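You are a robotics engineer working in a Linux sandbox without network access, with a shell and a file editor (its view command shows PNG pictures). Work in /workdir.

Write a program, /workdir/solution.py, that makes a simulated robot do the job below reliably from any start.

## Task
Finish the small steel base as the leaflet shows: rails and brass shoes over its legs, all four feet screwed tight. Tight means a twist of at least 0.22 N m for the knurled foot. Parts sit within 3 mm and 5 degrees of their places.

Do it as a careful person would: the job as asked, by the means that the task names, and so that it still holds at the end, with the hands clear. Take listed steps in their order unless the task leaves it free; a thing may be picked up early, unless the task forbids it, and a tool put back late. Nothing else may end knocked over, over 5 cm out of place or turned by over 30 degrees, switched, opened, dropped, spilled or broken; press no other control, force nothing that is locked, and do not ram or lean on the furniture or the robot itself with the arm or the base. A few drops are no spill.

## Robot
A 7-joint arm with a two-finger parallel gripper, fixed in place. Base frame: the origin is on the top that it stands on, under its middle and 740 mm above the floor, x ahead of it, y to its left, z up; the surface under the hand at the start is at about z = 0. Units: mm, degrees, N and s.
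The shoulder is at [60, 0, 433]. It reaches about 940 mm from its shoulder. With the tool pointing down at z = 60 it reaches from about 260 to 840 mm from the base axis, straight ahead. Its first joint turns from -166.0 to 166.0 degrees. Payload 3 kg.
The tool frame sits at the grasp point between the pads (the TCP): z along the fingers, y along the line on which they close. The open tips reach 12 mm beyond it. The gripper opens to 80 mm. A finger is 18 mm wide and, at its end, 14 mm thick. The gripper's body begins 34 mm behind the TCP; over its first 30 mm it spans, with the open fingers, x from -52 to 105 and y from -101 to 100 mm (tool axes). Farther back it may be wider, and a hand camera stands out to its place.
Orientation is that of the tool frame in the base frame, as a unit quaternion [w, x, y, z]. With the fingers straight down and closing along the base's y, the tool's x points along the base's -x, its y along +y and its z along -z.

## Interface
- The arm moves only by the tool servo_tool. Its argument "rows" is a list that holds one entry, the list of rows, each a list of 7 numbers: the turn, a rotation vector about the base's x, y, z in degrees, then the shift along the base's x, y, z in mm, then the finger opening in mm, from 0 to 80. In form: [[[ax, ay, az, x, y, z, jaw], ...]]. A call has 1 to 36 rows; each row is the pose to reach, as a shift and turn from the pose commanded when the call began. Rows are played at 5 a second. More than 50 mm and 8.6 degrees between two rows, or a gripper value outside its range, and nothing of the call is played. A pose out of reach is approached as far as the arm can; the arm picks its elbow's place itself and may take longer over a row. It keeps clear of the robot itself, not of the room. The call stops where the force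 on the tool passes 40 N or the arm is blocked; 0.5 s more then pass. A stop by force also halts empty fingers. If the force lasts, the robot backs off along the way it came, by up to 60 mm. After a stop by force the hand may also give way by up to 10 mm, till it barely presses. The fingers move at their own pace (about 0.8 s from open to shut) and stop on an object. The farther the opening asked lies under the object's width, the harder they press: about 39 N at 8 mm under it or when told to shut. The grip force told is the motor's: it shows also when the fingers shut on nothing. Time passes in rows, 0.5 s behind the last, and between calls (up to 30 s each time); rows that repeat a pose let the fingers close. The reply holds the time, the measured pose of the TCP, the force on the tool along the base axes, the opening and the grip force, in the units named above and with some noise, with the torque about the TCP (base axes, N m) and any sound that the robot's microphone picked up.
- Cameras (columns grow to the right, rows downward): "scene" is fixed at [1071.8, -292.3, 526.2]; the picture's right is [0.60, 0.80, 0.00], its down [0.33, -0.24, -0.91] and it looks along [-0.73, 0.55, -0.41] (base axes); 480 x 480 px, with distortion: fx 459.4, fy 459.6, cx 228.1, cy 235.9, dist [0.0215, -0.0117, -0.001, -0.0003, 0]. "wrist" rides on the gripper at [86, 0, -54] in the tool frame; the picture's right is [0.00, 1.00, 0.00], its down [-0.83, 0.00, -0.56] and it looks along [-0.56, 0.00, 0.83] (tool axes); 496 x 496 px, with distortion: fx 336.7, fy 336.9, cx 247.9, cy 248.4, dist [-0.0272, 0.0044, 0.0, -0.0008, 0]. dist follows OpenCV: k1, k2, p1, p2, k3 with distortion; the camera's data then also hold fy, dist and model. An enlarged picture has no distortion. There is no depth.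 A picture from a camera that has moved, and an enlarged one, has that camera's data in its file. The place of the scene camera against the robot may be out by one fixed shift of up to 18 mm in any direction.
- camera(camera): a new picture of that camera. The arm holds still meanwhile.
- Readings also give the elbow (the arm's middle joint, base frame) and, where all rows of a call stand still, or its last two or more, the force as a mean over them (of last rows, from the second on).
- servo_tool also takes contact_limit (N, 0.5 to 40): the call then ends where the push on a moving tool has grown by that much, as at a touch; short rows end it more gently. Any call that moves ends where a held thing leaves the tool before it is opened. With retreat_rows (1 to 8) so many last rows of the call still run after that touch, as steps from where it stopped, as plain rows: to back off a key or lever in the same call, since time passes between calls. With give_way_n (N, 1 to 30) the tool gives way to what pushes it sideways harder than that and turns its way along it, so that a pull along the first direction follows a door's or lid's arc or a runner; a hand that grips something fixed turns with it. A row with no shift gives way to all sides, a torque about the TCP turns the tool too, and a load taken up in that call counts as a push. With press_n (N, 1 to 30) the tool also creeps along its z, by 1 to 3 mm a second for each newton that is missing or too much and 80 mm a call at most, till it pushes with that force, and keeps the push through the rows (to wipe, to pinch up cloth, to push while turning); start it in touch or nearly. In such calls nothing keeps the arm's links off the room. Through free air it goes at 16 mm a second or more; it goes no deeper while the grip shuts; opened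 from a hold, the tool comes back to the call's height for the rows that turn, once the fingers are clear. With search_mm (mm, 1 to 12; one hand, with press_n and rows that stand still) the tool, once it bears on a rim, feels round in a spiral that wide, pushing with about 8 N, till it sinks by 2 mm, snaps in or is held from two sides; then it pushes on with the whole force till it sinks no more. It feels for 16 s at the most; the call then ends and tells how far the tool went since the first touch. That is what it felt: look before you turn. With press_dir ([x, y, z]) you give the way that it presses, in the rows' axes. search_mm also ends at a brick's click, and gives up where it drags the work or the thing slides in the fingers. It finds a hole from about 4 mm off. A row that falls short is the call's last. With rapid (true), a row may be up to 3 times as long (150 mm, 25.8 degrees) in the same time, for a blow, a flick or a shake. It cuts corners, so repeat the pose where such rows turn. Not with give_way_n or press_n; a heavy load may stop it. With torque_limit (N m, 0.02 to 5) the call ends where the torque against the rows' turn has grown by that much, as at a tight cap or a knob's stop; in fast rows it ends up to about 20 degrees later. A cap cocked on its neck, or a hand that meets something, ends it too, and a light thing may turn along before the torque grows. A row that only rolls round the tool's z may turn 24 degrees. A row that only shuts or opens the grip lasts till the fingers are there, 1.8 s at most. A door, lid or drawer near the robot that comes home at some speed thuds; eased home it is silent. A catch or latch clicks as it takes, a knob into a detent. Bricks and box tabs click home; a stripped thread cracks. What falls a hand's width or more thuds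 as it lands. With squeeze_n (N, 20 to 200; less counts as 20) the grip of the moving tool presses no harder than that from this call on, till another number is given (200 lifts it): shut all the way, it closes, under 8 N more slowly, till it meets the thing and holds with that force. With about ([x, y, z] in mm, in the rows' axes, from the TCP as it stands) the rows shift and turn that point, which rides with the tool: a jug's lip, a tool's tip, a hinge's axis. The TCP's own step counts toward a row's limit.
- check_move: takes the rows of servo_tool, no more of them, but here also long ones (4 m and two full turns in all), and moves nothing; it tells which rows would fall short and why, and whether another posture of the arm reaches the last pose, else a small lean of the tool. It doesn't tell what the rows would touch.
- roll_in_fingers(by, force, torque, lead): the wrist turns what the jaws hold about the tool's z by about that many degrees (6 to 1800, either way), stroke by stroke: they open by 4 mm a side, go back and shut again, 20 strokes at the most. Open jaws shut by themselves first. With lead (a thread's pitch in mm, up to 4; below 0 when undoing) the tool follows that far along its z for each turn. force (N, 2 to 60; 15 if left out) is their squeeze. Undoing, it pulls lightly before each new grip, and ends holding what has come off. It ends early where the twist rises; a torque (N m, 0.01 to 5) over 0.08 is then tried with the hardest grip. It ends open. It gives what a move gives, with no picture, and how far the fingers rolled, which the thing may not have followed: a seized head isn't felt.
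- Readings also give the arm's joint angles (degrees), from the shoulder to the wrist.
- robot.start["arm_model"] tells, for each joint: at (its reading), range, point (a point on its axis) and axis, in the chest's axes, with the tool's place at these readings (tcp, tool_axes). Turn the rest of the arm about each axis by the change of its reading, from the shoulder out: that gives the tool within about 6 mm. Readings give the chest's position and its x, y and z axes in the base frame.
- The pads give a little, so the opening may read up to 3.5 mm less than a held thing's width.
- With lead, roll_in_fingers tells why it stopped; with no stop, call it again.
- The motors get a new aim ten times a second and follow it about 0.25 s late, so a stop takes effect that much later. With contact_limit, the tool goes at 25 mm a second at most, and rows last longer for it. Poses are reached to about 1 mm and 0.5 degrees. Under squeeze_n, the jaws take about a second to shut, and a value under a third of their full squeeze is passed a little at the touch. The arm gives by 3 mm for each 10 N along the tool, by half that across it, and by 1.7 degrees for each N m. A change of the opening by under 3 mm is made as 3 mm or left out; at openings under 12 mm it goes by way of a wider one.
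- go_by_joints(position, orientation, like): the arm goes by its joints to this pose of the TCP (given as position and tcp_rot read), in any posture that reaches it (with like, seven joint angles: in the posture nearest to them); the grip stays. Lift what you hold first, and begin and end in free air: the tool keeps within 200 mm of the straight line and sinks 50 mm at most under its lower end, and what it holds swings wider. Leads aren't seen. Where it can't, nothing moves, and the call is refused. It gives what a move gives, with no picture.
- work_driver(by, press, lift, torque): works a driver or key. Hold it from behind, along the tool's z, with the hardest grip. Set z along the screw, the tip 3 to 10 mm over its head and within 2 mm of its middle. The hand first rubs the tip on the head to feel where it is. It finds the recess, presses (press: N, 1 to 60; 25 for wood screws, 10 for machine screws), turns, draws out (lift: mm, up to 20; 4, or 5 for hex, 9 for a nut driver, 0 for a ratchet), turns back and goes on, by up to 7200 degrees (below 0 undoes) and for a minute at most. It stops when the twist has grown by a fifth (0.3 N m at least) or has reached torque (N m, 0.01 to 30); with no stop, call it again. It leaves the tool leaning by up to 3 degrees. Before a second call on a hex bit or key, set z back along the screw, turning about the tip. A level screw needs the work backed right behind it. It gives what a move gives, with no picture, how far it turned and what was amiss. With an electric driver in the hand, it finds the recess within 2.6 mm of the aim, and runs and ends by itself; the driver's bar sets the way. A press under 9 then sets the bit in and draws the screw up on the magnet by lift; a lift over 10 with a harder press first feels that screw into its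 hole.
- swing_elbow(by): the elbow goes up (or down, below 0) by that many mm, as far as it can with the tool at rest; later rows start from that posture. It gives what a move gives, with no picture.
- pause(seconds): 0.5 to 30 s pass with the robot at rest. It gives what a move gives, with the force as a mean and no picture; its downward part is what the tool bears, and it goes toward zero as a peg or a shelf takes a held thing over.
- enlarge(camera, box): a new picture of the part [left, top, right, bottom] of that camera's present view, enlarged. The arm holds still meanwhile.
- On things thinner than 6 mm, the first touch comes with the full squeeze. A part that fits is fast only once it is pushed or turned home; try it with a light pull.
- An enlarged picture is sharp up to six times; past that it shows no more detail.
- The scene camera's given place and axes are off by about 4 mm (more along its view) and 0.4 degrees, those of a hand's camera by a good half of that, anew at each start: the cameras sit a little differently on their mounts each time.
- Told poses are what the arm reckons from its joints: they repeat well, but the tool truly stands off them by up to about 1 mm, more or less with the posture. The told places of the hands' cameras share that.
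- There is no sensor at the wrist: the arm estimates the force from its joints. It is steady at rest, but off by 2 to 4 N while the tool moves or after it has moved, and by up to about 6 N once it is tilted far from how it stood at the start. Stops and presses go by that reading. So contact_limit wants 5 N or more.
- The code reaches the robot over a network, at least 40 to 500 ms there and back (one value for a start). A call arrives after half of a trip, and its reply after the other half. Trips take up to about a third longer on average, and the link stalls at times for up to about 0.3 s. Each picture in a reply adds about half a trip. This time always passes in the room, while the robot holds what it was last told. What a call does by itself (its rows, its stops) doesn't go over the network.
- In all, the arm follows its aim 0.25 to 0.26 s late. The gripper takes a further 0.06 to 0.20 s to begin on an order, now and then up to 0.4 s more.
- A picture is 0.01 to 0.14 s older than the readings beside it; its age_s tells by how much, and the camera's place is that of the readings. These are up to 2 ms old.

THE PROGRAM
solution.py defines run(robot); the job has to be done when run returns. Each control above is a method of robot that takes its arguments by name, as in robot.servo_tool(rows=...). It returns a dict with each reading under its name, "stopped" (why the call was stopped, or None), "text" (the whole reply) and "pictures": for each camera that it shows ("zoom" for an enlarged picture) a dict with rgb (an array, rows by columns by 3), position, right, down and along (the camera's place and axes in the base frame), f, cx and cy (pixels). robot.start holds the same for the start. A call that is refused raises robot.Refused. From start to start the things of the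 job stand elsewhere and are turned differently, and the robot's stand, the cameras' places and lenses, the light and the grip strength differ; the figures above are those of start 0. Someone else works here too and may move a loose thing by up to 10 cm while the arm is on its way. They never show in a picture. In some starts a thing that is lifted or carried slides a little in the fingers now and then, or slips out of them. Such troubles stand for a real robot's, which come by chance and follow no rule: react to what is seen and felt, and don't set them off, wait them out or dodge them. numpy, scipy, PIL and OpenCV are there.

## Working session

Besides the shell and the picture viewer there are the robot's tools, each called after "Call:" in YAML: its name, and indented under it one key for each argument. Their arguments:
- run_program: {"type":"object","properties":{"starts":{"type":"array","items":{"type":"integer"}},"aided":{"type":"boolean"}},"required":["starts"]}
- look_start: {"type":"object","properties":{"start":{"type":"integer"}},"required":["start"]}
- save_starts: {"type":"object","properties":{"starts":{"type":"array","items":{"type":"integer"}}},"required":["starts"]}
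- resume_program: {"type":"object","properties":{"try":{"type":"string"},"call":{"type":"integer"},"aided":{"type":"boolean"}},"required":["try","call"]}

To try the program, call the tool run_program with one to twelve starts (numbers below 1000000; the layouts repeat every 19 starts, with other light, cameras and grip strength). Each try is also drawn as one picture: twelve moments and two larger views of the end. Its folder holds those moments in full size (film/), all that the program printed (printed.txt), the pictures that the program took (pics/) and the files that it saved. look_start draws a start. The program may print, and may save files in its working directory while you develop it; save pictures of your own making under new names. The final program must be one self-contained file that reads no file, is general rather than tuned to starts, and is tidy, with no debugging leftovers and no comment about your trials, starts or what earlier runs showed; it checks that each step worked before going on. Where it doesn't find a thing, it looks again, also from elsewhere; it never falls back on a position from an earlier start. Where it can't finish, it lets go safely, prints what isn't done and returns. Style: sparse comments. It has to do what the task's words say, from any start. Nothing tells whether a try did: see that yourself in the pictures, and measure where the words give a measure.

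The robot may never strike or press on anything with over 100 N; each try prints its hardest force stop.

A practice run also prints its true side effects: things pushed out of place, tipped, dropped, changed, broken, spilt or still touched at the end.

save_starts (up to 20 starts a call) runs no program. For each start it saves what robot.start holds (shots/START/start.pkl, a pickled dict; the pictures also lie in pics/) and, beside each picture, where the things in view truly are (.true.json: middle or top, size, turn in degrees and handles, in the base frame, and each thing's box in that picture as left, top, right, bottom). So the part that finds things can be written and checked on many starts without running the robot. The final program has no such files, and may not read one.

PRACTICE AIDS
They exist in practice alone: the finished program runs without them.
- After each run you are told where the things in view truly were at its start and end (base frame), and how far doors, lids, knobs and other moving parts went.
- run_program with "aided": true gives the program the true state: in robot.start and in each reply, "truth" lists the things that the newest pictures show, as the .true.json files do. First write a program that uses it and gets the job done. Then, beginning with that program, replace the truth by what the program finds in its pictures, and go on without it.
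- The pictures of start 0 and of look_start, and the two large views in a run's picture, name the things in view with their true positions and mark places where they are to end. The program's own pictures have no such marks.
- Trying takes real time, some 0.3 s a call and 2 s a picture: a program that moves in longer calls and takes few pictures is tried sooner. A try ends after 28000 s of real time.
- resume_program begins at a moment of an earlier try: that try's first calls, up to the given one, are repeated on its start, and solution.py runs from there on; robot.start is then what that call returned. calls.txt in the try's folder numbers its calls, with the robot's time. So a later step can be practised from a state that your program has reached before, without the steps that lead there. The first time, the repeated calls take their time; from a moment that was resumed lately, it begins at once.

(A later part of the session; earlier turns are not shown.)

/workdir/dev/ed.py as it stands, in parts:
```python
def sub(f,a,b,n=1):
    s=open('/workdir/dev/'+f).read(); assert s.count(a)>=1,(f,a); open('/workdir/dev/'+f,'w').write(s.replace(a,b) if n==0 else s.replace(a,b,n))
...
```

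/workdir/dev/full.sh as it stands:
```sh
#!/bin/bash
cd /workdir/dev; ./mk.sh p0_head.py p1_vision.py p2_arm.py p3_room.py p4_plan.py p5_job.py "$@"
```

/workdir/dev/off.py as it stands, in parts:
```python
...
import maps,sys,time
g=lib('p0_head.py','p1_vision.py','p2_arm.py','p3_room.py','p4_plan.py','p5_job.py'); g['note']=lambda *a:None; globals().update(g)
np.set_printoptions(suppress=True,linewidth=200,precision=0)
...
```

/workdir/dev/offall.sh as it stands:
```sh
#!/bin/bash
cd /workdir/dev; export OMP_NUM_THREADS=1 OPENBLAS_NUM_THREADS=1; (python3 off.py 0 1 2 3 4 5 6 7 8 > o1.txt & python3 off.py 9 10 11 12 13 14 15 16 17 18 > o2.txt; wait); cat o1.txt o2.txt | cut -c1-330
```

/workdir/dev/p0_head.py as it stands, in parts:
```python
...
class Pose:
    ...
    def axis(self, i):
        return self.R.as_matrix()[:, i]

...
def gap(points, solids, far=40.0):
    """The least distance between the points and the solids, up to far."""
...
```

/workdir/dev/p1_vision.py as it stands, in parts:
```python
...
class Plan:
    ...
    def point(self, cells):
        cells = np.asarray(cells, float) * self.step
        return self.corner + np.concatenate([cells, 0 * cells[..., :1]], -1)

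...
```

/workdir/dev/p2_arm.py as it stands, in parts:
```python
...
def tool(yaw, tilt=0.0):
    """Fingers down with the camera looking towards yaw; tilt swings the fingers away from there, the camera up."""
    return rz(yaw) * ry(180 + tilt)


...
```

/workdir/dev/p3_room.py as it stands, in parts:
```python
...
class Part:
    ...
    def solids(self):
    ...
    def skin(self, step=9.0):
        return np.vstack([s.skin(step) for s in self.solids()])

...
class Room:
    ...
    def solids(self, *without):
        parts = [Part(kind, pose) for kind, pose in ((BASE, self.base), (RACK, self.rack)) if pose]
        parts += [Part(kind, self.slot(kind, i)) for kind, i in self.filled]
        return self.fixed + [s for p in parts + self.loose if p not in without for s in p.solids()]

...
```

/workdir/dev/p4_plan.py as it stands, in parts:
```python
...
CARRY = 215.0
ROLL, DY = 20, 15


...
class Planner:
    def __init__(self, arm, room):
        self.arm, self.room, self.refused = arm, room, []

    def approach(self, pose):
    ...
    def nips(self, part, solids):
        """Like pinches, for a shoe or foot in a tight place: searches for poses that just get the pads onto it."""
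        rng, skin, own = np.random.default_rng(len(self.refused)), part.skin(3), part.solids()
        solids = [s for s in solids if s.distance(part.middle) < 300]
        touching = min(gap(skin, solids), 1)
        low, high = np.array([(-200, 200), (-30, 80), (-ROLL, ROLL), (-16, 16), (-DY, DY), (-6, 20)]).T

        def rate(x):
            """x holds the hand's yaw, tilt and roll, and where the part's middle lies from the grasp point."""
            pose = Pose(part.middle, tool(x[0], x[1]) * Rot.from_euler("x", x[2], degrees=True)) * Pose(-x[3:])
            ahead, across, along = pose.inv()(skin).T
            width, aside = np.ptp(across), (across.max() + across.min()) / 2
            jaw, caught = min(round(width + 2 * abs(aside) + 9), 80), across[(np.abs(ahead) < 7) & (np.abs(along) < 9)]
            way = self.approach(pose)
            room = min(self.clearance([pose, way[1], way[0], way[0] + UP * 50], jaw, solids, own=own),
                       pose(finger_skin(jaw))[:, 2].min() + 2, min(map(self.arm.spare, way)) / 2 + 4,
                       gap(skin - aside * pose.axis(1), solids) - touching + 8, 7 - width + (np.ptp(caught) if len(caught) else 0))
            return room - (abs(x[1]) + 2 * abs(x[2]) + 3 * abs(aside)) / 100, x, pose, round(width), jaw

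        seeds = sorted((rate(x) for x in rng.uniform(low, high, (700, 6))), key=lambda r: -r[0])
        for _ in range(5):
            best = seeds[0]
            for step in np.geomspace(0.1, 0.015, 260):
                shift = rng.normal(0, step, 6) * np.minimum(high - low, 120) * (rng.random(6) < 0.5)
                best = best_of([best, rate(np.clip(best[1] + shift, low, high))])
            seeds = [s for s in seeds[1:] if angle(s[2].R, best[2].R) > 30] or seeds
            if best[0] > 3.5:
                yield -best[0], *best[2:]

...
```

```bash
cd /workdir/dev; cat ed.py; cat mct.py; cat cases.txt; cat p2_arm.py
```

```text
def sub(f,a,b,n=1):
    s=open('/workdir/dev/'+f).read(); assert s.count(a)>=1,(f,a); open('/workdir/dev/'+f,'w').write(s.replace(a,b) if n==0 else s.replace(a,b,n))
def cut(f,a,b,new):
    s=open('/workdir/dev/'+f).read(); i=s.index(a); j=s.index(b,i) if b else len(s); open('/workdir/dev/'+f,'w').write(s[:i]+new+s[j:])
# can these hard cases be towed?
from off import *
import re,off
if len(sys.argv)>1: off.g['ROLL'],off.g['DY']=float(sys.argv[1]),float(sys.argv[2])
for l in sys.stdin:
    w=l.split(); s=int(w[0]); K=SHOE if w[1]=='shoe' else FOOT; rest=[r for r in K.rests if r[0]==int(w[2])][0]
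    xy=[float(x) for x in re.findall(r'-?\d+\.',l.split('xy')[1].split(']')[0])]; yaw=float(l.split('yaw')[1].split()[0])
    job=world(s); room=job.room; pl=job.planner
    room.filled={(k,i) for k in (LONG,SHORT,SHOE)[:2+(K is FOOT)] for i in range(len(SLOTS[k]))} if 'bare' not in l else set()
    p=Part(K,K.lying(xy,yaw,*rest)); room.loose=[p]; t=time.time(); got=[]; nips=pl.nips
    def spy(*a):
        for n in nips(*a): got.append(n); yield n
    pl.nips=spy; G=pl.tow(p); out='none'
    if G:
        T=p.pose*G.grip; there=Part(K,G.lifts[-1]*G.lifts[0].inv()*p.pose); a=pl.grasp(there,False,[p])
        out=f"tilt {slant(-T.axis(2)):.0f} roll {90-slant(T.axis(1)):.0f} at {T.inv()(p.middle)} w {G.width} jaw {G.jaw} move {G.lifts[-1].p[:2]} after {a and round(a[0])}"
    print(' '.join(w[:3]),l[l.index('q'):l.index('xy')],[round(float(-n[0]),1) for n in got],out,f'{time.time()-t:.0f}s',flush=True)
4 shoe 90 FAIL q [-88. -111.] xy [588. 136.] yaw 173 base 4 stand 200
0 shoe 0 FAIL q [-136. -173.] xy [164. 202.] yaw -124 base 60 stand 0
8 shoe 0 FAIL q [-179. 100.] xy [745. 144.] yaw 20 base 20 stand 200
0 shoe 90 FAIL q [155. 125.] xy [455. 500.] yaw -111 base 20 stand 200 rack 200 2s
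18 foot 0 FAIL q [164.  49.] xy [467.   8.] yaw -54 base 9 stand 200 rack 174 8s
6 foot 96 FAIL q [164. -79.] xy [447.  29.] yaw 72 base 2 stand 200 rack 45 4s
7 shoe 0 FAIL q [103. 113.] xy [555.   6.] yaw -113 base 2 stand 200 rack 200 5s
8 shoe 0 FAIL q [ 96. 117.] xy [563. -62.] yaw 83 base 4 stand 200 rack 200 5s
3 foot 55 FAIL q [ 142. -118.] xy [442. 257.] yaw 92 base 9 stand 200 rack 1 4s
11 shoe 90 FAIL q [ 145. -111.] xy [545. 264.] yaw -117 base 4 stand 200 rack 8 3s
9 foot 55 FAIL q [164.   9.] xy [564. 384.] yaw -127 base 7 stand 200 rack 133 5s
15 foot 0 FAIL q [175.  45.] xy [575. 420.] yaw 7 base 20 stand 200 rack 170 4s
0 shoe 0 FAIL q [ -91. -124.] xy [209. 251.] yaw -155 base 12 stand 58 rack 161 3s
5 foot 96 FAIL q [171. -94.] xy [329. -81.] yaw -131 base 15 stand 164 rack 30 2s
0 shoe 0 FAIL q [-136. -173.] xy [164. 202.] yaw -124 base 60 stand 0 bare
# ---------------------------------------------------------------- moving

class Trouble(Exception):
    """A step didn't work."""


class Missing(Trouble):
    """A thing isn't where it was looked for."""


class Blocked(Trouble):
    """There is no free way for the hand."""


def tool(yaw, tilt=0.0):
    """Fingers down with the camera looking towards yaw; tilt swings the fingers away from there, the camera up."""
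    return rz(yaw) * ry(180 + tilt)


def fingers(jaw, pose=Pose([0, 0, 0])):
    return [Solid(x, (s * jaw / 2, s * (jaw / 2 + thick)), z, pose)
            for s in (-1, 1) for x, thick, z in ((9.5, 14, (-6, 12)), (10.5, 19, (-20, -6)), (11, 26, (-37, -20)))]


@functools.lru_cache
def finger_skin(jaw):
    return np.vstack([s.skin(6) for s in fingers(jaw)])


PALM = np.vstack([s.skin(14) for s in (
    Solid(23, 102, (-60, -34)), Solid(30, 101, (-103, -60)), Solid((-52, -30), 17, (-98, -56)),
    Solid((30, 75), 22, (-90, -56)), Solid((75, 108), 22, (-90, -46)), Solid(25, 90, (-160, -103)),
    Solid(47, 47, (-260, -103), is_round=True))])
WRIST = np.vstack([s.skin(18) for s in (  # x along the forearm, z along the sixth joint
    Solid(53, 53, (-50, 132), is_round=True), Solid((-200, 0), 36, (55, 122)), Solid((-330, -170), 52, 55))])
ELBOW = Solid(68, 68, (-100, 100), is_round=True).skin(25)
UPPER_ARM, FOREARM, FOLDED, CRUISE = 326.6, 392.8, 216.0, 305.0


def told_pose(reply):
    return Pose(reply["position"], Rot.from_quat(np.roll(reply["tcp_rot"], -1)))


def blend(a, b, t):
    return Pose(a.p + t * (b.p - a.p), Rot.from_rotvec(t * (b.R * a.R.inv()).as_rotvec()) * a.R)


def steps(path, mm, deg):
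    """Poses along path(0..1), easing in and out, no farther apart than given."""
    n = 1
    while True:
        t = np.linspace(0, 1, n + 1)
        poses = [path(s) for s in t - 0.6 * np.sin(2 * np.pi * t) / (2 * np.pi)]
        worst = max(max(norm(a.p - b.p) / mm, angle(a.R, b.R) / deg) for a, b in zip(poses, poses[1:]))
        if worst <= 1:
            return poses[1:]
        n = max(n + 1, int(n * worst))


def straight(*poses, mm=40.0, deg=8.0):
    return [p for a, b in zip(poses, poses[1:]) for p in steps(functools.partial(blend, a, b), mm, deg)]


class Reach:
    """The arm's geometry."""

    def __init__(self, start):
        model, chest = start["arm_model"], np.array(start["chest axes"])
        self.pivots, self.hinges = model["point"] @ chest + start["chest position"], model["axis"] @ chest
        self.hinges /= np.linalg.norm(self.hinges, axis=1, keepdims=True)
        self.home, self.limits, self.shoulder = np.array(model["at"]), np.array(model["range"]).T, self.pivots[1]
        self.tcp = told_pose(start).p, told_pose(start).R.as_matrix()

    def forward(self, joints):
        """The tool's place and axes, then a point on each joint's axis, and that axis."""
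        R, p, pivots, hinges = np.eye(3), np.zeros(3), [], []
        for pivot, hinge, turn in zip(self.pivots, self.hinges, np.radians(joints - self.home)):
            pivots.append(R @ pivot + p)
            hinges.append(R @ hinge)
            R = R @ cv2.Rodrigues(hinge * turn)[0]
            p = pivots[-1] - R @ pivot
        return R @ self.tcp[0] + p, R @ self.tcp[1], np.array(pivots), np.array(hinges)

    def place(self, joints):
        p, R, _, _ = self.forward(joints)
        return Pose(p, Rot.from_matrix(R))

    def links(self, joints):
        """Points all over the wrist, the forearm and the elbow."""
        _, _, pivots, hinges = self.forward(joints)
        return np.vstack([pivots[i] + points @ [hinges[i - 1], np.cross(hinges[i], hinges[i - 1]), hinges[i]]
                          for i, points in ((5, WRIST), (3, ELBOW))])

    def trace(self, joints, poses):
        """The joint angles with which the servo follows the poses. None where it can't."""
        low, high, found = np.minimum(self.limits[0] + 1, joints - 0.5), np.maximum(self.limits[1] - 1, joints + 0.5), []
        for pose in poses:
            axes = pose.R.as_matrix()
            for _ in range(30):
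                p, R, pivots, hinges = self.forward(joints)
                error = np.r_[(pose.p - p) / 1000, cv2.Rodrigues(axes @ R.T)[0].ravel()]
                if norm(error[:3]) < 0.001 and norm(error[3:]) < 0.01:
                    break
                jac = np.vstack([np.cross(hinges, p - pivots).T / 1000, hinges.T])
                step = np.degrees(jac.T @ np.linalg.solve(jac @ jac.T + 1e-5 * np.eye(6), error))
                joints = joints + step / max(np.abs(step).max() / 6, 1)
            else:
                return None
            if (joints < low).any() or (joints > high).any():
                return None
            found.append(joints)
        return found

    def posture(self, pose):
        """The joint angles for a pose high up, with the elbow up. None where there are none."""
        w, a, b = self.wrist(pose) - self.shoulder, UPPER_ARM, FOREARM
        d, z = norm(w), rz(-bearing(w)).apply(pose.axis(2))
        lift, fold = np.degrees(np.arccos(np.clip([(a * a + d * d - b * b) / (2 * a * d),
                                                   (a * a + b * b - d * d) / (2 * a * b)], -1, 1)))
        shoulder, elbow = slant(w) - lift - 14.6, 206.7 - fold
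        wrist = 180 - shoulder - elbow - np.degrees(np.arctan2(z[0], -z[2]))
        joints = np.clip([bearing(w), shoulder, 0, elbow, 0, wrist, -self.polar(pose)[3]], *self.limits)
        found = self.trace(joints, [pose])
        return None if found is None else found[0]

    def polar(self, pose):
        """Radius, bearing and height about the shoulder, then the hand's roll and lean against that bearing."""
        d = pose.p - self.shoulder
        local = rz(-bearing(d)) * pose.R * ry(180)
        q = local.as_quat()
        roll = wrap(np.degrees(2 * np.arctan2(q[2], q[3])) - 45) + 45
        return np.r_[norm(d[:2]), bearing(d), pose.p[2], roll, (local * rz(-roll)).as_rotvec()]

    def unpolar(self, v):
        return Pose(self.shoulder * [1, 1, 0] + rz(v[1]).apply([v[0], 0, v[2]]),
                    rz(v[1]) * Rot.from_rotvec(v[4:]) * rz(v[3]) * ry(180))

    def arc(self, *poses, mm=45.0):
        """Round the robot rather than through it, and the way round that the wrist can roll."""
        marks = [self.polar(p) for p in poses]
        return [self.unfold(p, FOLDED) for a, b in zip(marks, marks[1:])
                for p in steps(lambda t: self.unpolar(a + t * (b - a)), mm, 8.0)]

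    def unfold(self, pose, distance=FOLDED + 12):
        """The pose, moved outward where the arm can't fold that far."""
        while norm(self.wrist(pose) - self.shoulder) < distance:
            pose = pose + rz(bearing(pose.p - self.shoulder)).apply([3.0, 0, 0])
        return pose

    def above(self, pose, radius=330.0, height=CRUISE):
        """The place at cruising height from which the hand comes down to this pose."""
        v = self.polar(pose)
        v[0], v[2], v[3] = np.clip(v[0], radius, 750), max(v[2], height), np.clip(v[3], -103, 193)
        return self.unfold(self.unpolar(v))

    def wrist(self, pose):
        back = pose.p - 207 * pose.axis(2)
        inward = np.cross(pose.axis(2), np.cross(back - self.shoulder, UP))
        return back + 88 * inward / norm(inward)

    def spare(self, pose):
        """About how many mm the pose lies inside the arm's reach."""
        distance = norm(self.wrist(pose) - self.shoulder)
        return min(1.5 * (distance - FOLDED), UPPER_ARM + FOREARM - 2 - distance, 3 * (158 - abs(self.polar(pose)[3] - 45)))


class Arm(Reach):
    """goal is the pose last commanded, at the one last measured."""

    def __init__(self, robot):
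        super().__init__(robot.start)
        self.robot = robot
        self.read(robot.start)
        self.goal, self.jaw = self.at, 80.0
        self.camera = self.at.inv() * View(robot.start["pictures"]["wrist"]).pose

    def read(self, reply):
        self.at, self.opening, self.twist = told_pose(reply), reply["opening"], reply["moment"][2]
        self.joints = np.array(reply["joint angles"])
        return reply.get("stopped")

    def rows(self, poses):
        return [[[*map(float, (p.R * self.goal.R.inv()).as_rotvec(degrees=True)), *map(float, p.p - self.goal.p),
                  float(self.jaw)] for p in poses]]

    def play(self, poses, jaw=None, may_stop=False, **options):
        """Runs the poses. Gives why they were stopped, or None."""
        self.jaw = self.jaw if jaw is None else jaw
        for i in range(0, len(poses), 36):
            path = [self.goal, *poses[i:i + 36]]
            stopped = self.read(self.robot.servo_tool(rows=self.rows(path[1:]), **options))
            self.goal = path[-1]
            if stopped and "row's line" in stopped:
                passed = (blend(a, b, t) for a, b in zip(path, path[1:]) for t in np.linspace(0, 1, 9))
                self.goal = min(passed, key=lambda p: norm(p.p - self.at.p) + angle(p.R, self.at.R))
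            if (stopped and "row's line" not in stopped) or norm(self.at.p - self.goal.p) > 7:
                self.goal, stopped = self.at, stopped or "it fell short"
            if stopped and not may_stop:
                raise Trouble("the arm was stopped: " + stopped.split(";")[0])
            if stopped:
                return stopped
        return None

    def move(self, *poses, mm=40.0, deg=8.0, rest=0, **options):
        return self.play(straight(self.goal, *poses, mm=mm, deg=deg) + [poses[-1]] * rest, **options)

    def feel(self, *poses, limit=6.0, mm=4.0):
        """Goes slowly till something is touched. Tells whether it was."""
        stopped = self.move(*poses, mm=mm, deg=2.0, rest=1, may_stop=True, contact_limit=limit)
        if stopped and "the force on the tool" not in stopped:
            raise Trouble("the arm was stopped: " + stopped.split(";")[0])
        return bool(stopped)

    def grip(self, jaw, **options):
        return self.play([self.goal] * 4, jaw=jaw, **options)

    def trim(self):
        """At rest in free air: takes in part of what lies between the commanded and the measured pose."""
        self.goal = Pose(blend(self.goal, self.at, 0.45).p, blend(self.goal, self.at, 0.3).R)

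    def swing(self, pose, joints, splits=3):
        """Goes by the joints, in shorter stages where the robot refuses a long one."""
        try:
            stopped = self.read(self.robot.go_by_joints(position=pose.p.tolist(), like=joints.tolist(),
                                                        orientation=np.roll(pose.R.as_quat(), 1).tolist()))
        except self.robot.Refused as refusal:
            note('swing refused', self.joints.round(), joints.round(), str(refusal)[:150])  # DBG
            if not splits:
                raise Trouble(f"the arm didn't go by its joints: {refusal}") from None
            halfway = (self.joints + joints) / 2
            self.swing(self.place(halfway), halfway, splits - 1)
            return self.swing(pose, joints, splits - 1)
        if np.abs(self.joints - joints).max() > 15: note('swing off', self.joints.round(), joints.round())  # DBG
        self.goal = self.at if stopped else pose
        if stopped:
            raise Trouble("the arm was stopped: " + stopped.split(";")[0])

    def can_follow(self, poses):
        poses = [poses[i] for i in sorted(set(np.linspace(0, len(poses) - 1, 36).astype(int)))]
        try:
            text = self.robot.check_move(rows=self.rows(poses))["text"]
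            if "would fall short" in text: note('check', text[text.find('('):][:110])  # DBG
            return "would fall short" not in text
        except self.robot.Refused:
            return False


class Eyes:
    def __init__(self, arm):
        self.arm, self.robot, self.mount = arm, arm.robot, np.zeros(6)
        self.lens, self.wood = self.robot.start["pictures"]["wrist"], None

    def expected(self, pose):
        """The view that the hand's camera has from this pose of the tool."""
        camera = pose * self.arm.camera
        right, down, along = camera.R.as_matrix().T
        picture = dict(self.lens, position=camera.p, right=right, down=down, along=along)
        return View(picture, self.mount, fingers(self.arm.opening, pose))

    def taken(self, picture):
        self.arm.at = View(picture).pose * self.arm.camera.inv()
        return View(picture, self.mount, fingers(self.arm.opening, self.arm.at))

    def wide(self):
        return self.taken(self.robot.camera(camera="wrist")["pictures"]["wrist"])

    def zoom(self, points, margin):
        """An enlarged view of these points and that many mm about them."""
        view, points = self.expected(self.arm.at), np.atleast_2d(points)
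        uv = np.clip(view.project(points), 0, view.size)
        half = np.ptp(uv, axis=0).max() / 2 + margin * view.scale(points.mean(0))
        if half > 0.4 * view.size:
            return self.wide()
        half = int(max(half, view.size / 12 + 1))
        u, v = np.clip((uv.min(0) + uv.max(0)) / 2, half, view.size - half).astype(int).tolist()
        reply = self.robot.enlarge(camera="wrist", box=[u - half, v - half, u + half, v + half])
        return self.taken(reply["pictures"]["zoom"])

    def post(self, point, yaw, tilt, distance, slope, side=0.0):
        """The tool's pose with the camera that far from the point, looking at it slope degrees off the vertical."""
        eye = point + (rz(yaw) * ry(-slope)).apply([0, side, distance])
        return Pose(eye - tool(yaw, tilt).apply(self.arm.camera.p), tool(yaw, tilt))

    def tint(self, kind, view, points):
        """How much these points look like the kind, against the table's wood and in whatever light."""
        light, red, blue = (tones(sample(view.rgb, view.project(points)[None])[0]) - self.wood).T
        return np.maximum(kind.tint(light, red, blue), kind.tint(0, red, blue)).mean()

    def spot(self, kind, point, doubt):
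        """Finds a round thing near the point. Gives its place and the view, or None."""
        reach = doubt + kind.size[0] / 2 + 2
        view = self.zoom(point, reach + 2)
        slack = (4, 4, 5, 0, 0, 0) if kind is HEAD else (2, 2, 0, 0, 0, 0)
        for pose in Plan(view, point, reach, kind.step).peaks(kind)[:3]:
            share, pose = fit(view, kind.outline, pose, slack, (2.5, 1.5) * (kind is HEAD) + (1.0, 0.6, 0.4))
            note('spot', kind.name, round(share, 2), (pose.p - point).round(1), kind.tint and round(self.tint(kind, view, pose(kind.face)), 2))  # DBG
            if share * min(self.tint(kind, view, pose(kind.face)) + 0.2, 1) > 0.6 if kind.tint else share > 0.5:
                return pose.p, view
        return None

    def calibrate(self, ring, go):
        """Looks at one leg's ring from all round to learn how the camera truly sits on the hand."""
        ahead, sights = bearing(ring - self.arm.shoulder), []
        for yaw, *rest in ((180, 34, 330, 0, 0), (180, 0, 130, 15, 0), (90, 0, 130, 45, 0), (90, 0, 230, 12, 80),
                           (0, 0, 130, 15, -45), (0, -15, 150, 50, 0), (0, 25, 130, 0, 0), (-85, 0, 130, 15, 0),
                           (-85, 0, 130, 50, 40)):
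            pose = self.post(ring, ahead + yaw, *rest)
            with contextlib.suppress(Blocked):
                go(pose)
                found = self.spot(RING, ring, 10)
                if found:
                    sights.append((found[1].picture, found[1].project(found[0])))
        if len(sights) < 6:
            raise Trouble("the leg's ring wasn't seen often enough to check the camera")

        def misses(x):
            views = [View(picture, x[:6]) for picture, _ in sights]
            off = [(v.project(x[6:]) - uv) / v.scale(x[6:]) for v, (_, uv) in zip(views, sights)]
            return np.r_[np.ravel(off) / 0.12, x[:3] / 0.4, x[3:6] / 2.5, (x[8] - LEG_TOP) / 1.0]

        self.mount = least_squares(misses, np.r_[np.zeros(6), ring], loss="soft_l1").x[:6]
        note('calib', len(sights), self.mount)  # DBG
```

```bash
cd /workdir/dev; cat > e.py <<'EOF'
from ed import *
sub('p4_plan.py',"ROLL, DY = 20, 15\n","")
sub('p4_plan.py',"[(-200, 200), (-30, 80), (-ROLL, ROLL), (-16, 16), (-DY, DY), (-6, 20)]","[(-200, 200), (-30, 80), (-16, 16), (-6, 20)]")
sub('p4_plan.py','''"""x holds the hand's yaw, tilt and roll, and where the part's middle lies from the grasp point."""''','''"""x holds the hand's yaw and tilt, and where the part's middle lies from the grasp point."""''')
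sub('p4_plan.py','''pose = Pose(part.middle, tool(x[0], x[1]) * Rot.from_euler("x", x[2], degrees=True)) * Pose(-x[3:])''','''pose = Pose(part.middle, tool(*x[:2])) * Pose([-x[2], 0, -x[3]])''')
sub('p4_plan.py',"return room - (abs(x[1]) + 2 * abs(x[2]) + 3 * abs(aside)) / 100, x, pose, round(width), jaw","return room - abs(x[1]) / 100, x, pose, round(width), jaw")
sub('p4_plan.py',"rng.uniform(low, high, (700, 6))","rng.uniform(low, high, (600, 4))")
sub('p4_plan.py',"for step in np.geomspace(0.1, 0.015, 260):","for step in np.geomspace(0.1, 0.015, 200):")
sub('p4_plan.py',"shift = rng.normal(0, step, 6) * np.minimum(high - low, 120) * (rng.random(6) < 0.5)","shift = rng.normal(0, step, 4) * np.minimum(high - low, 120) * (rng.random(4) < 0.6)")
sub('p4_plan.py','''            width, aside = np.ptp(across), (across.max() + across.min()) / 2
            jaw, caught = min(round(width + 2 * abs(aside) + 9), 80), across[(np.abs(ahead) < 7) & (np.abs(along) < 9)]
''','''            width, caught = np.ptp(across), across[(np.abs(ahead) < 7) & (np.abs(along) < 9)]
            pose, jaw = pose * Pose([0, (across.max() + across.min()) / 2, 0]), round(width + 9)
''')
sub('p4_plan.py','''                       gap(skin - aside * pose.axis(1), solids) - touching + 8, 7 - width + (np.ptp(caught) if len(caught) else 0))''','''                       7 - width + (np.ptp(caught) if len(caught) else 0))''')
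sub('p4_plan.py',"        touching = min(gap(skin, solids), 1)\n","")
sub('mct.py',"if len(sys.argv)>1: off.g['ROLL'],off.g['DY']=float(sys.argv[1]),float(sys.argv[2])\n","")
EOF
python3 e.py; sed -n '/def nips/,/def tow/p' p4_plan.py; export OMP_NUM_THREADS=1 OPENBLAS_NUM_THREADS=1; (head -8 cases.txt | python3 mct.py > o1.txt &  tail -n +9 cases.txt | python3 mct.py > o2.txt; wait); cat o1.txt o2.txt
```

```text
    def nips(self, part, solids):
        """Like pinches, for a shoe or foot in a tight place: searches for poses that just get the pads onto it."""
        rng, skin, own = np.random.default_rng(len(self.refused)), part.skin(3), part.solids()
        solids = [s for s in solids if s.distance(part.middle) < 300]
        low, high = np.array([(-200, 200), (-30, 80), (-16, 16), (-6, 20)]).T

        def rate(x):
            """x holds the hand's yaw and tilt, and where the part's middle lies from the grasp point."""
            pose = Pose(part.middle, tool(*x[:2])) * Pose([-x[2], 0, -x[3]])
            ahead, across, along = pose.inv()(skin).T
            width, caught = np.ptp(across), across[(np.abs(ahead) < 7) & (np.abs(along) < 9)]
            pose, jaw = pose * Pose([0, (across.max() + across.min()) / 2, 0]), round(width + 9)
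            way = self.approach(pose)
            room = min(self.clearance([pose, way[1], way[0], way[0] + UP * 50], jaw, solids, own=own),
                       pose(finger_skin(jaw))[:, 2].min() + 2, min(map(self.arm.spare, way)) / 2 + 4,
                       7 - width + (np.ptp(caught) if len(caught) else 0))
            return room - abs(x[1]) / 100, x, pose, round(width), jaw

        seeds = sorted((rate(x) for x in rng.uniform(low, high, (600, 4))), key=lambda r: -r[0])
        for _ in range(5):
            best = seeds[0]
            for step in np.geomspace(0.1, 0.015, 200):
                shift = rng.normal(0, step, 4) * np.minimum(high - low, 120) * (rng.random(4) < 0.6)
                best = best_of([best, rate(np.clip(best[1] + shift, low, high))])
            seeds = [s for s in seeds[1:] if angle(s[2].R, best[2].R) > 30] or seeds
            if best[0] > 3.5:
                yield -best[0], *best[2:]

    def tow(self, part, without=()):
4 shoe 90 q [-88. -111.]  [6.0, 6.4] tilt 58 roll 0 at [-5. -0. 12.] w 35 jaw 44 move [ -5. 150.] after 20 7s
0 shoe 0 q [-136. -173.]  [4.0] tilt 56 roll 0 at [10. -0. 15.] w 33 jaw 42 move [110.  -8.] after 4 5s
8 shoe 0 q [-179. 100.]  [3.6] none 4s
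0 shoe 90 q [155. 125.]  [6.7, 4.5, 5.3, 6.7, 6.3] tilt 30 roll 0 at [-4.  0. 14.] w 46 jaw 55 move [116. -95.] after 21 7s
18 foot 0 q [164.  49.]  [6.4, 6.4, 6.7, 6.5, 6.4] tilt 55 roll 0 at [-0. -0. 13.] w 36 jaw 45 move [ -10. -150.] after 0 6s
6 foot 96 q [164. -79.]  [5.4, 6.4, 6.6] tilt 60 roll -0 at [-1. -0. 11.] w 37 jaw 46 move [  56. -139.] after 22 11s
7 shoe 0 q [103. 113.]  [4.2] tilt 30 roll 0 at [-7.  0. 18.] w 34 jaw 43 move [ 25. -49.] after 9 6s
8 shoe 0 q [ 96. 117.]  [3.9, 4.7] tilt 46 roll 0 at [-7.  0. 16.] w 41 jaw 50 move [25. 16.] after 29 13s
3 foot 55 q [ 142. -118.]  [4.3] tilt 52 roll 0 at [-10.  -0.  13.] w 38 jaw 47 move [147.  31.] after 12 5s
11 shoe 90 q [ 145. -111.]  [6.5, 6.2] tilt 53 roll 0 at [-11.   0.  18.] w 46 jaw 55 move [138.  60.] after 22 12s
9 foot 55 q [164.   9.]  [5.2, 3.8, 4.5] tilt 30 roll 0 at [-4. -0. 10.] w 38 jaw 47 move [ 49. -25.] after 31 12s
15 foot 0 q [175.  45.]  [6.7, 6.7, 4.9, 6.8] tilt 24 roll 0 at [-3.  0.  7.] w 36 jaw 45 move [ 59. -55.] after 2 5s
0 shoe 0 q [ -91. -124.]  [] none 4s
5 foot 96 q [171. -94.]  [5.0, 4.8] tilt 45 roll -0 at [ 3.  2. 18.] w 40 jaw 49 move [-23. -19.] after None 13s
0 shoe 0 q [-136. -173.]  [] none 4s
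```

```bash
cd /workdir/dev; cat > e.py <<'EOF'
from ed import *
sub('p4_plan.py',"        self.arm, self.room, self.refused = arm, room, []\n","        self.arm, self.room, self.refused, self.rng = arm, room, [], np.random.default_rng(0)\n")
sub('p4_plan.py',"rng, skin, own = np.random.default_rng(len(self.refused)), part.skin(3), part.solids()","rng, skin, own = self.rng, part.skin(3), part.solids()")
sub('p4_plan.py',"(600, 4)","(900, 4)")
sub('p4_plan.py',"        for _ in range(5):\n            best = seeds[0]","        for _ in range(7):\n            best = seeds[0]")
EOF
python3 e.py; export OMP_NUM_THREADS=1 OPENBLAS_NUM_THREADS=1; (head -8 cases.txt | python3 mct.py > o1.txt &  tail -n +9 cases.txt | python3 mct.py > o2.txt; wait); cat o1.txt o2.txt; time ./offall.sh
```

```text
4 shoe 90 q [-88. -111.]  [6.3, 5.1, 6.4, 6.4] tilt 55 roll 0 at [-4. -0. 19.] w 35 jaw 44 move [-56. 139.] after 20 8s
0 shoe 0 q [-136. -173.]  [3.9] none 6s
8 shoe 0 q [-179. 100.]  [] none 7s
0 shoe 90 q [155. 125.]  [6.8, 4.4, 5.4, 6.7, 5.3, 6.6] tilt 30 roll -0 at [-2. -0. 16.] w 46 jaw 55 move [116. -95.] after 21 9s
18 foot 0 q [164.  49.]  [6.4, 6.4, 6.7, 6.4, 6.3, 5.6, 6.4] tilt 56 roll -0 at [-0.  0. 12.] w 36 jaw 45 move [ -10. -150.] after 0 9s
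6 foot 96 q [164. -79.]  [6.4, 6.2, 5.6, 5.8, 5.8] tilt 59 roll 0 at [-5. -0. 12.] w 36 jaw 45 move [  56. -139.] after 22 14s
7 shoe 0 q [103. 113.]  [4.1] tilt 30 roll 0 at [-7. -0. 18.] w 34 jaw 43 move [ 25. -49.] after 9 10s
8 shoe 0 q [ 96. 117.]  [4.0, 3.8] tilt 58 roll -0 at [ 0.  0. 20.] w 33 jaw 42 move [ -90. -120.] after 2 8s
3 foot 55 q [ 142. -118.]  [5.5, 4.4, 5.6] tilt 54 roll 0 at [-11.  -0.  11.] w 38 jaw 47 move [147.  31.] after 12 7s
11 shoe 90 q [ 145. -111.]  [6.5, 6.4, 6.4] tilt 54 roll -0 at [-14.   0.  17.] w 46 jaw 55 move [125.  83.] after 22 13s
9 foot 55 q [164.   9.]  [4.6, 4.8, 3.9] tilt 29 roll 0 at [-10.   1.   6.] w 39 jaw 48 move [ 64. -48.] after 29 15s
15 foot 0 q [175.  45.]  [6.8, 6.3, 5.1, 6.8, 6.7] tilt 24 roll 0 at [-3.  0.  4.] w 36 jaw 45 move [ 80. -75.] after 1 7s
0 shoe 0 q [ -91. -124.]  [] none 5s
5 foot 96 q [171. -94.]  [4.7, 5.1, 5.4, 4.6] tilt 49 roll 0 at [ 1.  2. 18.] w 40 jaw 49 move [-23. -19.] after None 16s
0 shoe 0 q [-136. -173.]  [6.4, 5.4] tilt 58 roll 0 at [-13.   0.  10.] w 38 jaw 47 move [146. -36.] after 0 7s
0 br/t0 MOVE0 [246 240]>[596  90] fo/t0 MOVE0 [325 226]>[550  26] lo/t10L lo/t0L MOVE0 [ 90 334]>[-35 359] [21s] lo/t10 sh/t10 sh/t10 br/t0 br/t0 br/t0 br/t7 fo/t0 fo/t0 fo/t7 fo/t0
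1 lo/t10 lo/t10 sh/t10 sh/t40L MOVE0 [ 442 -171]>[ 517 -271] sh/t10 br/t0 br/t0 br/t0 br/t7 fo/t0 fo/t0 fo/t24 fo/t15
2 br/t0 MOVE0 [308 220]>[383  95] lo/t10L lo/t0L MOVE0 [ 84 333]>[  9 358] [19s] lo/t10 sh/t10 sh/t10 MOVE0 [502 473]>[527 498] sh/t20 seat12 br/t0 br/t7 br/t15 br/t0j9 fo/t0 fo/t0 fo/t0 fo/t24
3 fo/t42 MOVE0 [179 225]>[404  25] [30s] lo/t40L [47s] lo/t10L [43s] sh/t10 sh/t10 br/t0 br/t0 br/t0 br/t7 fo/t0 fo/t0 fo/t0 fo/t0
4 br/t7 MOVE0 [567 165]>[667 340] br/t0 MOVE0 [508 173]>[508 348] lo/t10 lo/t10 sh/t10 MOVE0 [ 242 -107]>[ 317 -207] sh/t10 sh/t20 MOVE0 [312 -43]>[ 362 -168] sh/t0 br/t0 br/t0 br/t0 br/t0 fo/t0 fo/t0 fo/t0 fo/t0
5 br/t0 MOVE0 [507 -32]>[582 143] fo/t15 MOVE0 [612 -38]>[712 137] lo/t10 lo/t10 sh/t10 sh/t0 br/t0 br/t0 br/t24 br/t0 fo/t0 fo/t0 fo/t0 fo/t24
6 fo/t0 MOVE0 [557 221]>[332 246] lo/t10 TOW t18 sp33 [-145   39] 0 lo/t10 sh/t10 TOW t0 sp237 [ -28 -106] 0 sh/t10 br/t0 br/t0 br/t0 br/t7 fo/t0 fo/t0 fo/t7 fo/t33
7 br/t0 MOVE0 [490 298]>[490 473] br/t7 MOVE0 [443 250]>[293 300] fo/t15 MOVE108 [351  76]>[ 451 -249] lo/t10 TOW t36 sp21 [-146  -34] -12 lo/t10 sh/t10 sh/t10 MOVE0 [468 -58]>[ 568 -108] sh/t10 br/t0 br/t0 br/t0 br/t15 fo/t0 fo/t0 fo/t15 fo/t49
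8 br/t0 MOVE0 [500 249]>[400 349] br/t0 MOVE0 [459 212]>[309 312] br/t24 MOVE0 [553 286]>[428 436] [16s] fo/t0 MOVE0 [414 168]>[489 518] lo/t10 lo/t10 sh/t10 TOW t18 sp279 [  51 -141] 0 sh/t10 br/t0 br/t0 br/t0 br/t15 fo/t0 fo/t0 fo/t0 fo/t7
9 br/t0 MOVE0 [392 226]>[392  76] br/t0 MOVE0 [315 217]>[565  42] lo/t40L lo/t10 MOVE0 [195 350]>[170 350] lo/t30 sh/t10 sh/t10 MOVE0 [622 445]>[622 420] sh/t0 br/t0 br/t0 br/t0 br/t0 fo/t0 fo/t0 fo/t0 fo/t0
10 fo/t0 MOVE0 [418 232]>[268 282] lo/t10 lo/t10 MOVE0 [739 430]>[614 455] lo/t10 sh/t10 br/t0 br/t0 br/t0 br/t24 fo/t0 fo/t0 fo/t7 fo/t7
11 br/t0 MOVE0 [433 234]>[383  84] lo/t30L lo/t10L MOVE0 [182 271]>[ 57 346] lo/t10 sh/t10 sh/t0 br/t0 br/t0 br/t0 br/t15 fo/t0 fo/t0 fo/t0 fo/t0
12 br/t0 MOVE0 [486 302]>[411 427] lo/t10 TOW t10 sp22 [-110   10] 25 lo/t10 sh/t10 sh/t10 MOVE0 [456 -43]>[ 556 -118] sh/t10 br/t0 br/t0 br/t0 br/t0 fo/t0 fo/t0 fo/t33 fo/t7
13 fo/t24L MOVE96 [293 -61]>[468 164] [22s] lo/t30 TOW t18 sp33 [-105   34] -12 lo/t10 sh/t10 sh/t10 MOVE0 [ 290 -262]>[ 265 -287] sh/t0 br/t0 br/t0 br/t7 br/t7 MOVE0 [472 -15]>[572  10] br/t7 fo/t0 fo/t0 fo/t33 fo/t49
14 fo/t0 MOVE0 [352 196]>[252 346] lo/t10 TOW t18 sp38 [-143   46] 12 lo/t10 sh/t10 sh/t40L MOVE0 [429 -23]>[579 -98] sh/t10 br/t0 br/t7 br/t33L MOVE0 [165 119]>[340 369] br/t0 br/t7 MOVE0 [471 310]>[421 285] br/t24 fo/t0 fo/t0 fo/t0 fo/t7
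15 br/t0 MOVE0 [453 200]>[428 125] lo/t10L MOVE0 [ 32 290]>[  7 340] [16s] lo/t30 lo/t10 MOVE0 [212 350]>[162 350] lo/t30 sh/t10 sh/t10 br/t0 br/t0 br/t0 br/t7 fo/t0 fo/t0 fo/t0 fo/t0
16 br/t0 MOVE0 [ 460 -343]>[ 560 -218] lo/t10 lo/t10 MOVE0 [ 638 -582]>[ 663 -407] lo/t10 sh/t0 sh/t10 br/t0 br/t0 br/t0 br/t33 fo/t0 fo/t7 fo/t24 fo/t15 MOVE96 [ 302 -104]>[ 377 -104] [21s] fo/t49
17 br/t0 MOVE0 [512 186]>[462 361] lo/t10 TOW t18 sp27 [-147   31] 0 lo/t10 sh/t10 TOW t10 sp271 [  31 -147] 0 sh/t10 br/t0 br/t0 br/t0 br/t0 fo/t0 fo/t0 fo/t24 fo/t0 MOVE96 [321  96]>[321 221] fo/t42
18 br/t7 MOVE0 [507 333]>[457 383] lo/t10 TOW t36 sp17 [-90 -63] 0 lo/t10 sh/t10 TOW t24 sp255 [  59 -138] 0 sh/t10 br/t0 br/t0 br/t33 br/t7 MOVE0 [421 264]>[471 339] br/t24 fo/t0 fo/t0 fo/t0 fo/t42
real	6m59.385s
user	12m5.596s
sys	0m0.503s
```

```bash
cd /workdir/dev; cut -c1-200 off_before.txt; ls -la off_before.txt; diff <(sed -n '/def shut_in/,/def blockers/p' bak28/p4_plan.py) <(sed -n '/def shut_in/,/def blockers/p' p4_plan.py); cat ../runs/028_start148/notes.txt | grep -E "PICK|SET" | head -5; ls ../runs | tail -15
```

```text
0 br/t0 MOVE0 [246 240]>[596  90] fo/t0 MOVE0 [325 226]>[550  26] lo/t10L lo/t0L MOVE0 [ 90 334]>[-35 359] [19s] lo/t10 sh/t10 sh/t10 br/t0 br/t0 br/t0 br/t7 fo/t0 fo/t0 fo/t7 fo/t0
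1 lo/t10 lo/t10 sh/t10 sh/t40L MOVE0 [ 442 -171]>[ 517 -271] sh/t10 br/t0 br/t0 br/t0 br/t7 fo/t0 fo/t0 fo/t24 fo/t7
2 br/t0 MOVE0 [308 220]>[383  95] lo/t10L lo/t0L MOVE0 [ 84 333]>[  9 358] [20s] lo/t10 sh/t10 sh/t10 MOVE0 [502 473]>[527 498] sh/t20 seat12 br/t0 br/t7 br/t15 br/t0j9 fo/t0 fo/t0 fo/t0 fo/t24
3 fo/t42 MOVE0 [179 225]>[404  25] [27s] lo/t10L [44s] lo/t10L [40s] sh/t10 sh/t10 br/t0 br/t0 br/t0 br/t7 fo/t0 fo/t0 fo/t0 fo/t0
4 br/t7 MOVE0 [567 165]>[667 340] br/t0 MOVE0 [508 173]>[508 348] lo/t10 lo/t10 sh/t10 MOVE0 [ 242 -107]>[ 317 -207] sh/t10 sh/t20 MOVE0 [312 -43]>[ 362 -168] sh/t0 br/t0 br/t0 br/t0 br/t0 fo/t0 fo/t0
5 br/t0 MOVE0 [507 -32]>[582 143] fo/t15 MOVE0 [612 -38]>[712 137] lo/t10 lo/t10 sh/t10 sh/t0 br/t0 br/t0 br/t24 br/t0 fo/t0 fo/t0 fo/t0 fo/t24
6 fo/t0 MOVE0 [557 221]>[332 246] lo/t10 TOW t18 sp33 [-145   39] 0 lo/t10 sh/t10 TOW t0 sp237 [ -28 -106] 0 sh/t10 br/t0 br/t0 br/t0 br/t7 fo/t0 fo/t0 fo/t7 fo/t33
10 fo/t0 MOVE0 [418 232]>[268 282] lo/t10 lo/t10 MOVE0 [739 430]>[614 455] lo/t10 sh/t10 br/t0 br/t0 br/t0 br/t24 fo/t0 fo/t0 fo/t7 fo/t7
11 br/t0 MOVE0 [433 234]>[383  84] lo/t30L lo/t10L MOVE0 [182 271]>[ 57 346] lo/t10 sh/t10 sh/t0 br/t0 br/t0 br/t0 br/t15 fo/t0 fo/t0 fo/t0 fo/t0
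12 br/t0 MOVE0 [486 302]>[411 427] lo/t10 TOW t10 sp22 [-110   10] 25 lo/t10 sh/t10 sh/t10 MOVE0 [456 -43]>[ 556 -118] sh/t10 br/t0 br/t0 br/t0 br/t0 fo/t0 fo/t0 fo/t33 fo/t7
-rw-r--r-- 1 agent agent 1605 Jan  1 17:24 off_before.txt
9c9
<         return bool(now) and (not then or then[0] > now[0] + 12)
---
>         return not then or then[0] > now[0] + 12
55 t=67 c=27 PICK long walnut rail [ 34. 292.   7.] 0 grip [39. -0.  1.] tilt 10 jaw 58 lifts 3
64 t=113 c=29 SET DOWN 0 [426.  76.  17.]
87 t=167 c=36 PICK long walnut rail [394.  59.   7.] 0 grip [-63.   0.   1.] tilt 10 jaw 58 lifts 2
104 t=208 c=46 PICK long walnut rail [214. 352.   7.] 0 grip [-9.  0.  1.] tilt 10 jaw 53 lifts 2
113 t=235 c=48 SET DOWN 0 [188. 342.  15.]
027_start136
027_start141
027_start146
028_start147
028_start148
028_start149
028_start150
028_start151
028_start152
028_start153
028_start154
028_start155
028_start156
028_start157
028_start158
```

```bash
cd /workdir/dev; ./full.sh; mkdir -p bak29; cp p*.py bak29/
```

```text
(no output)
```

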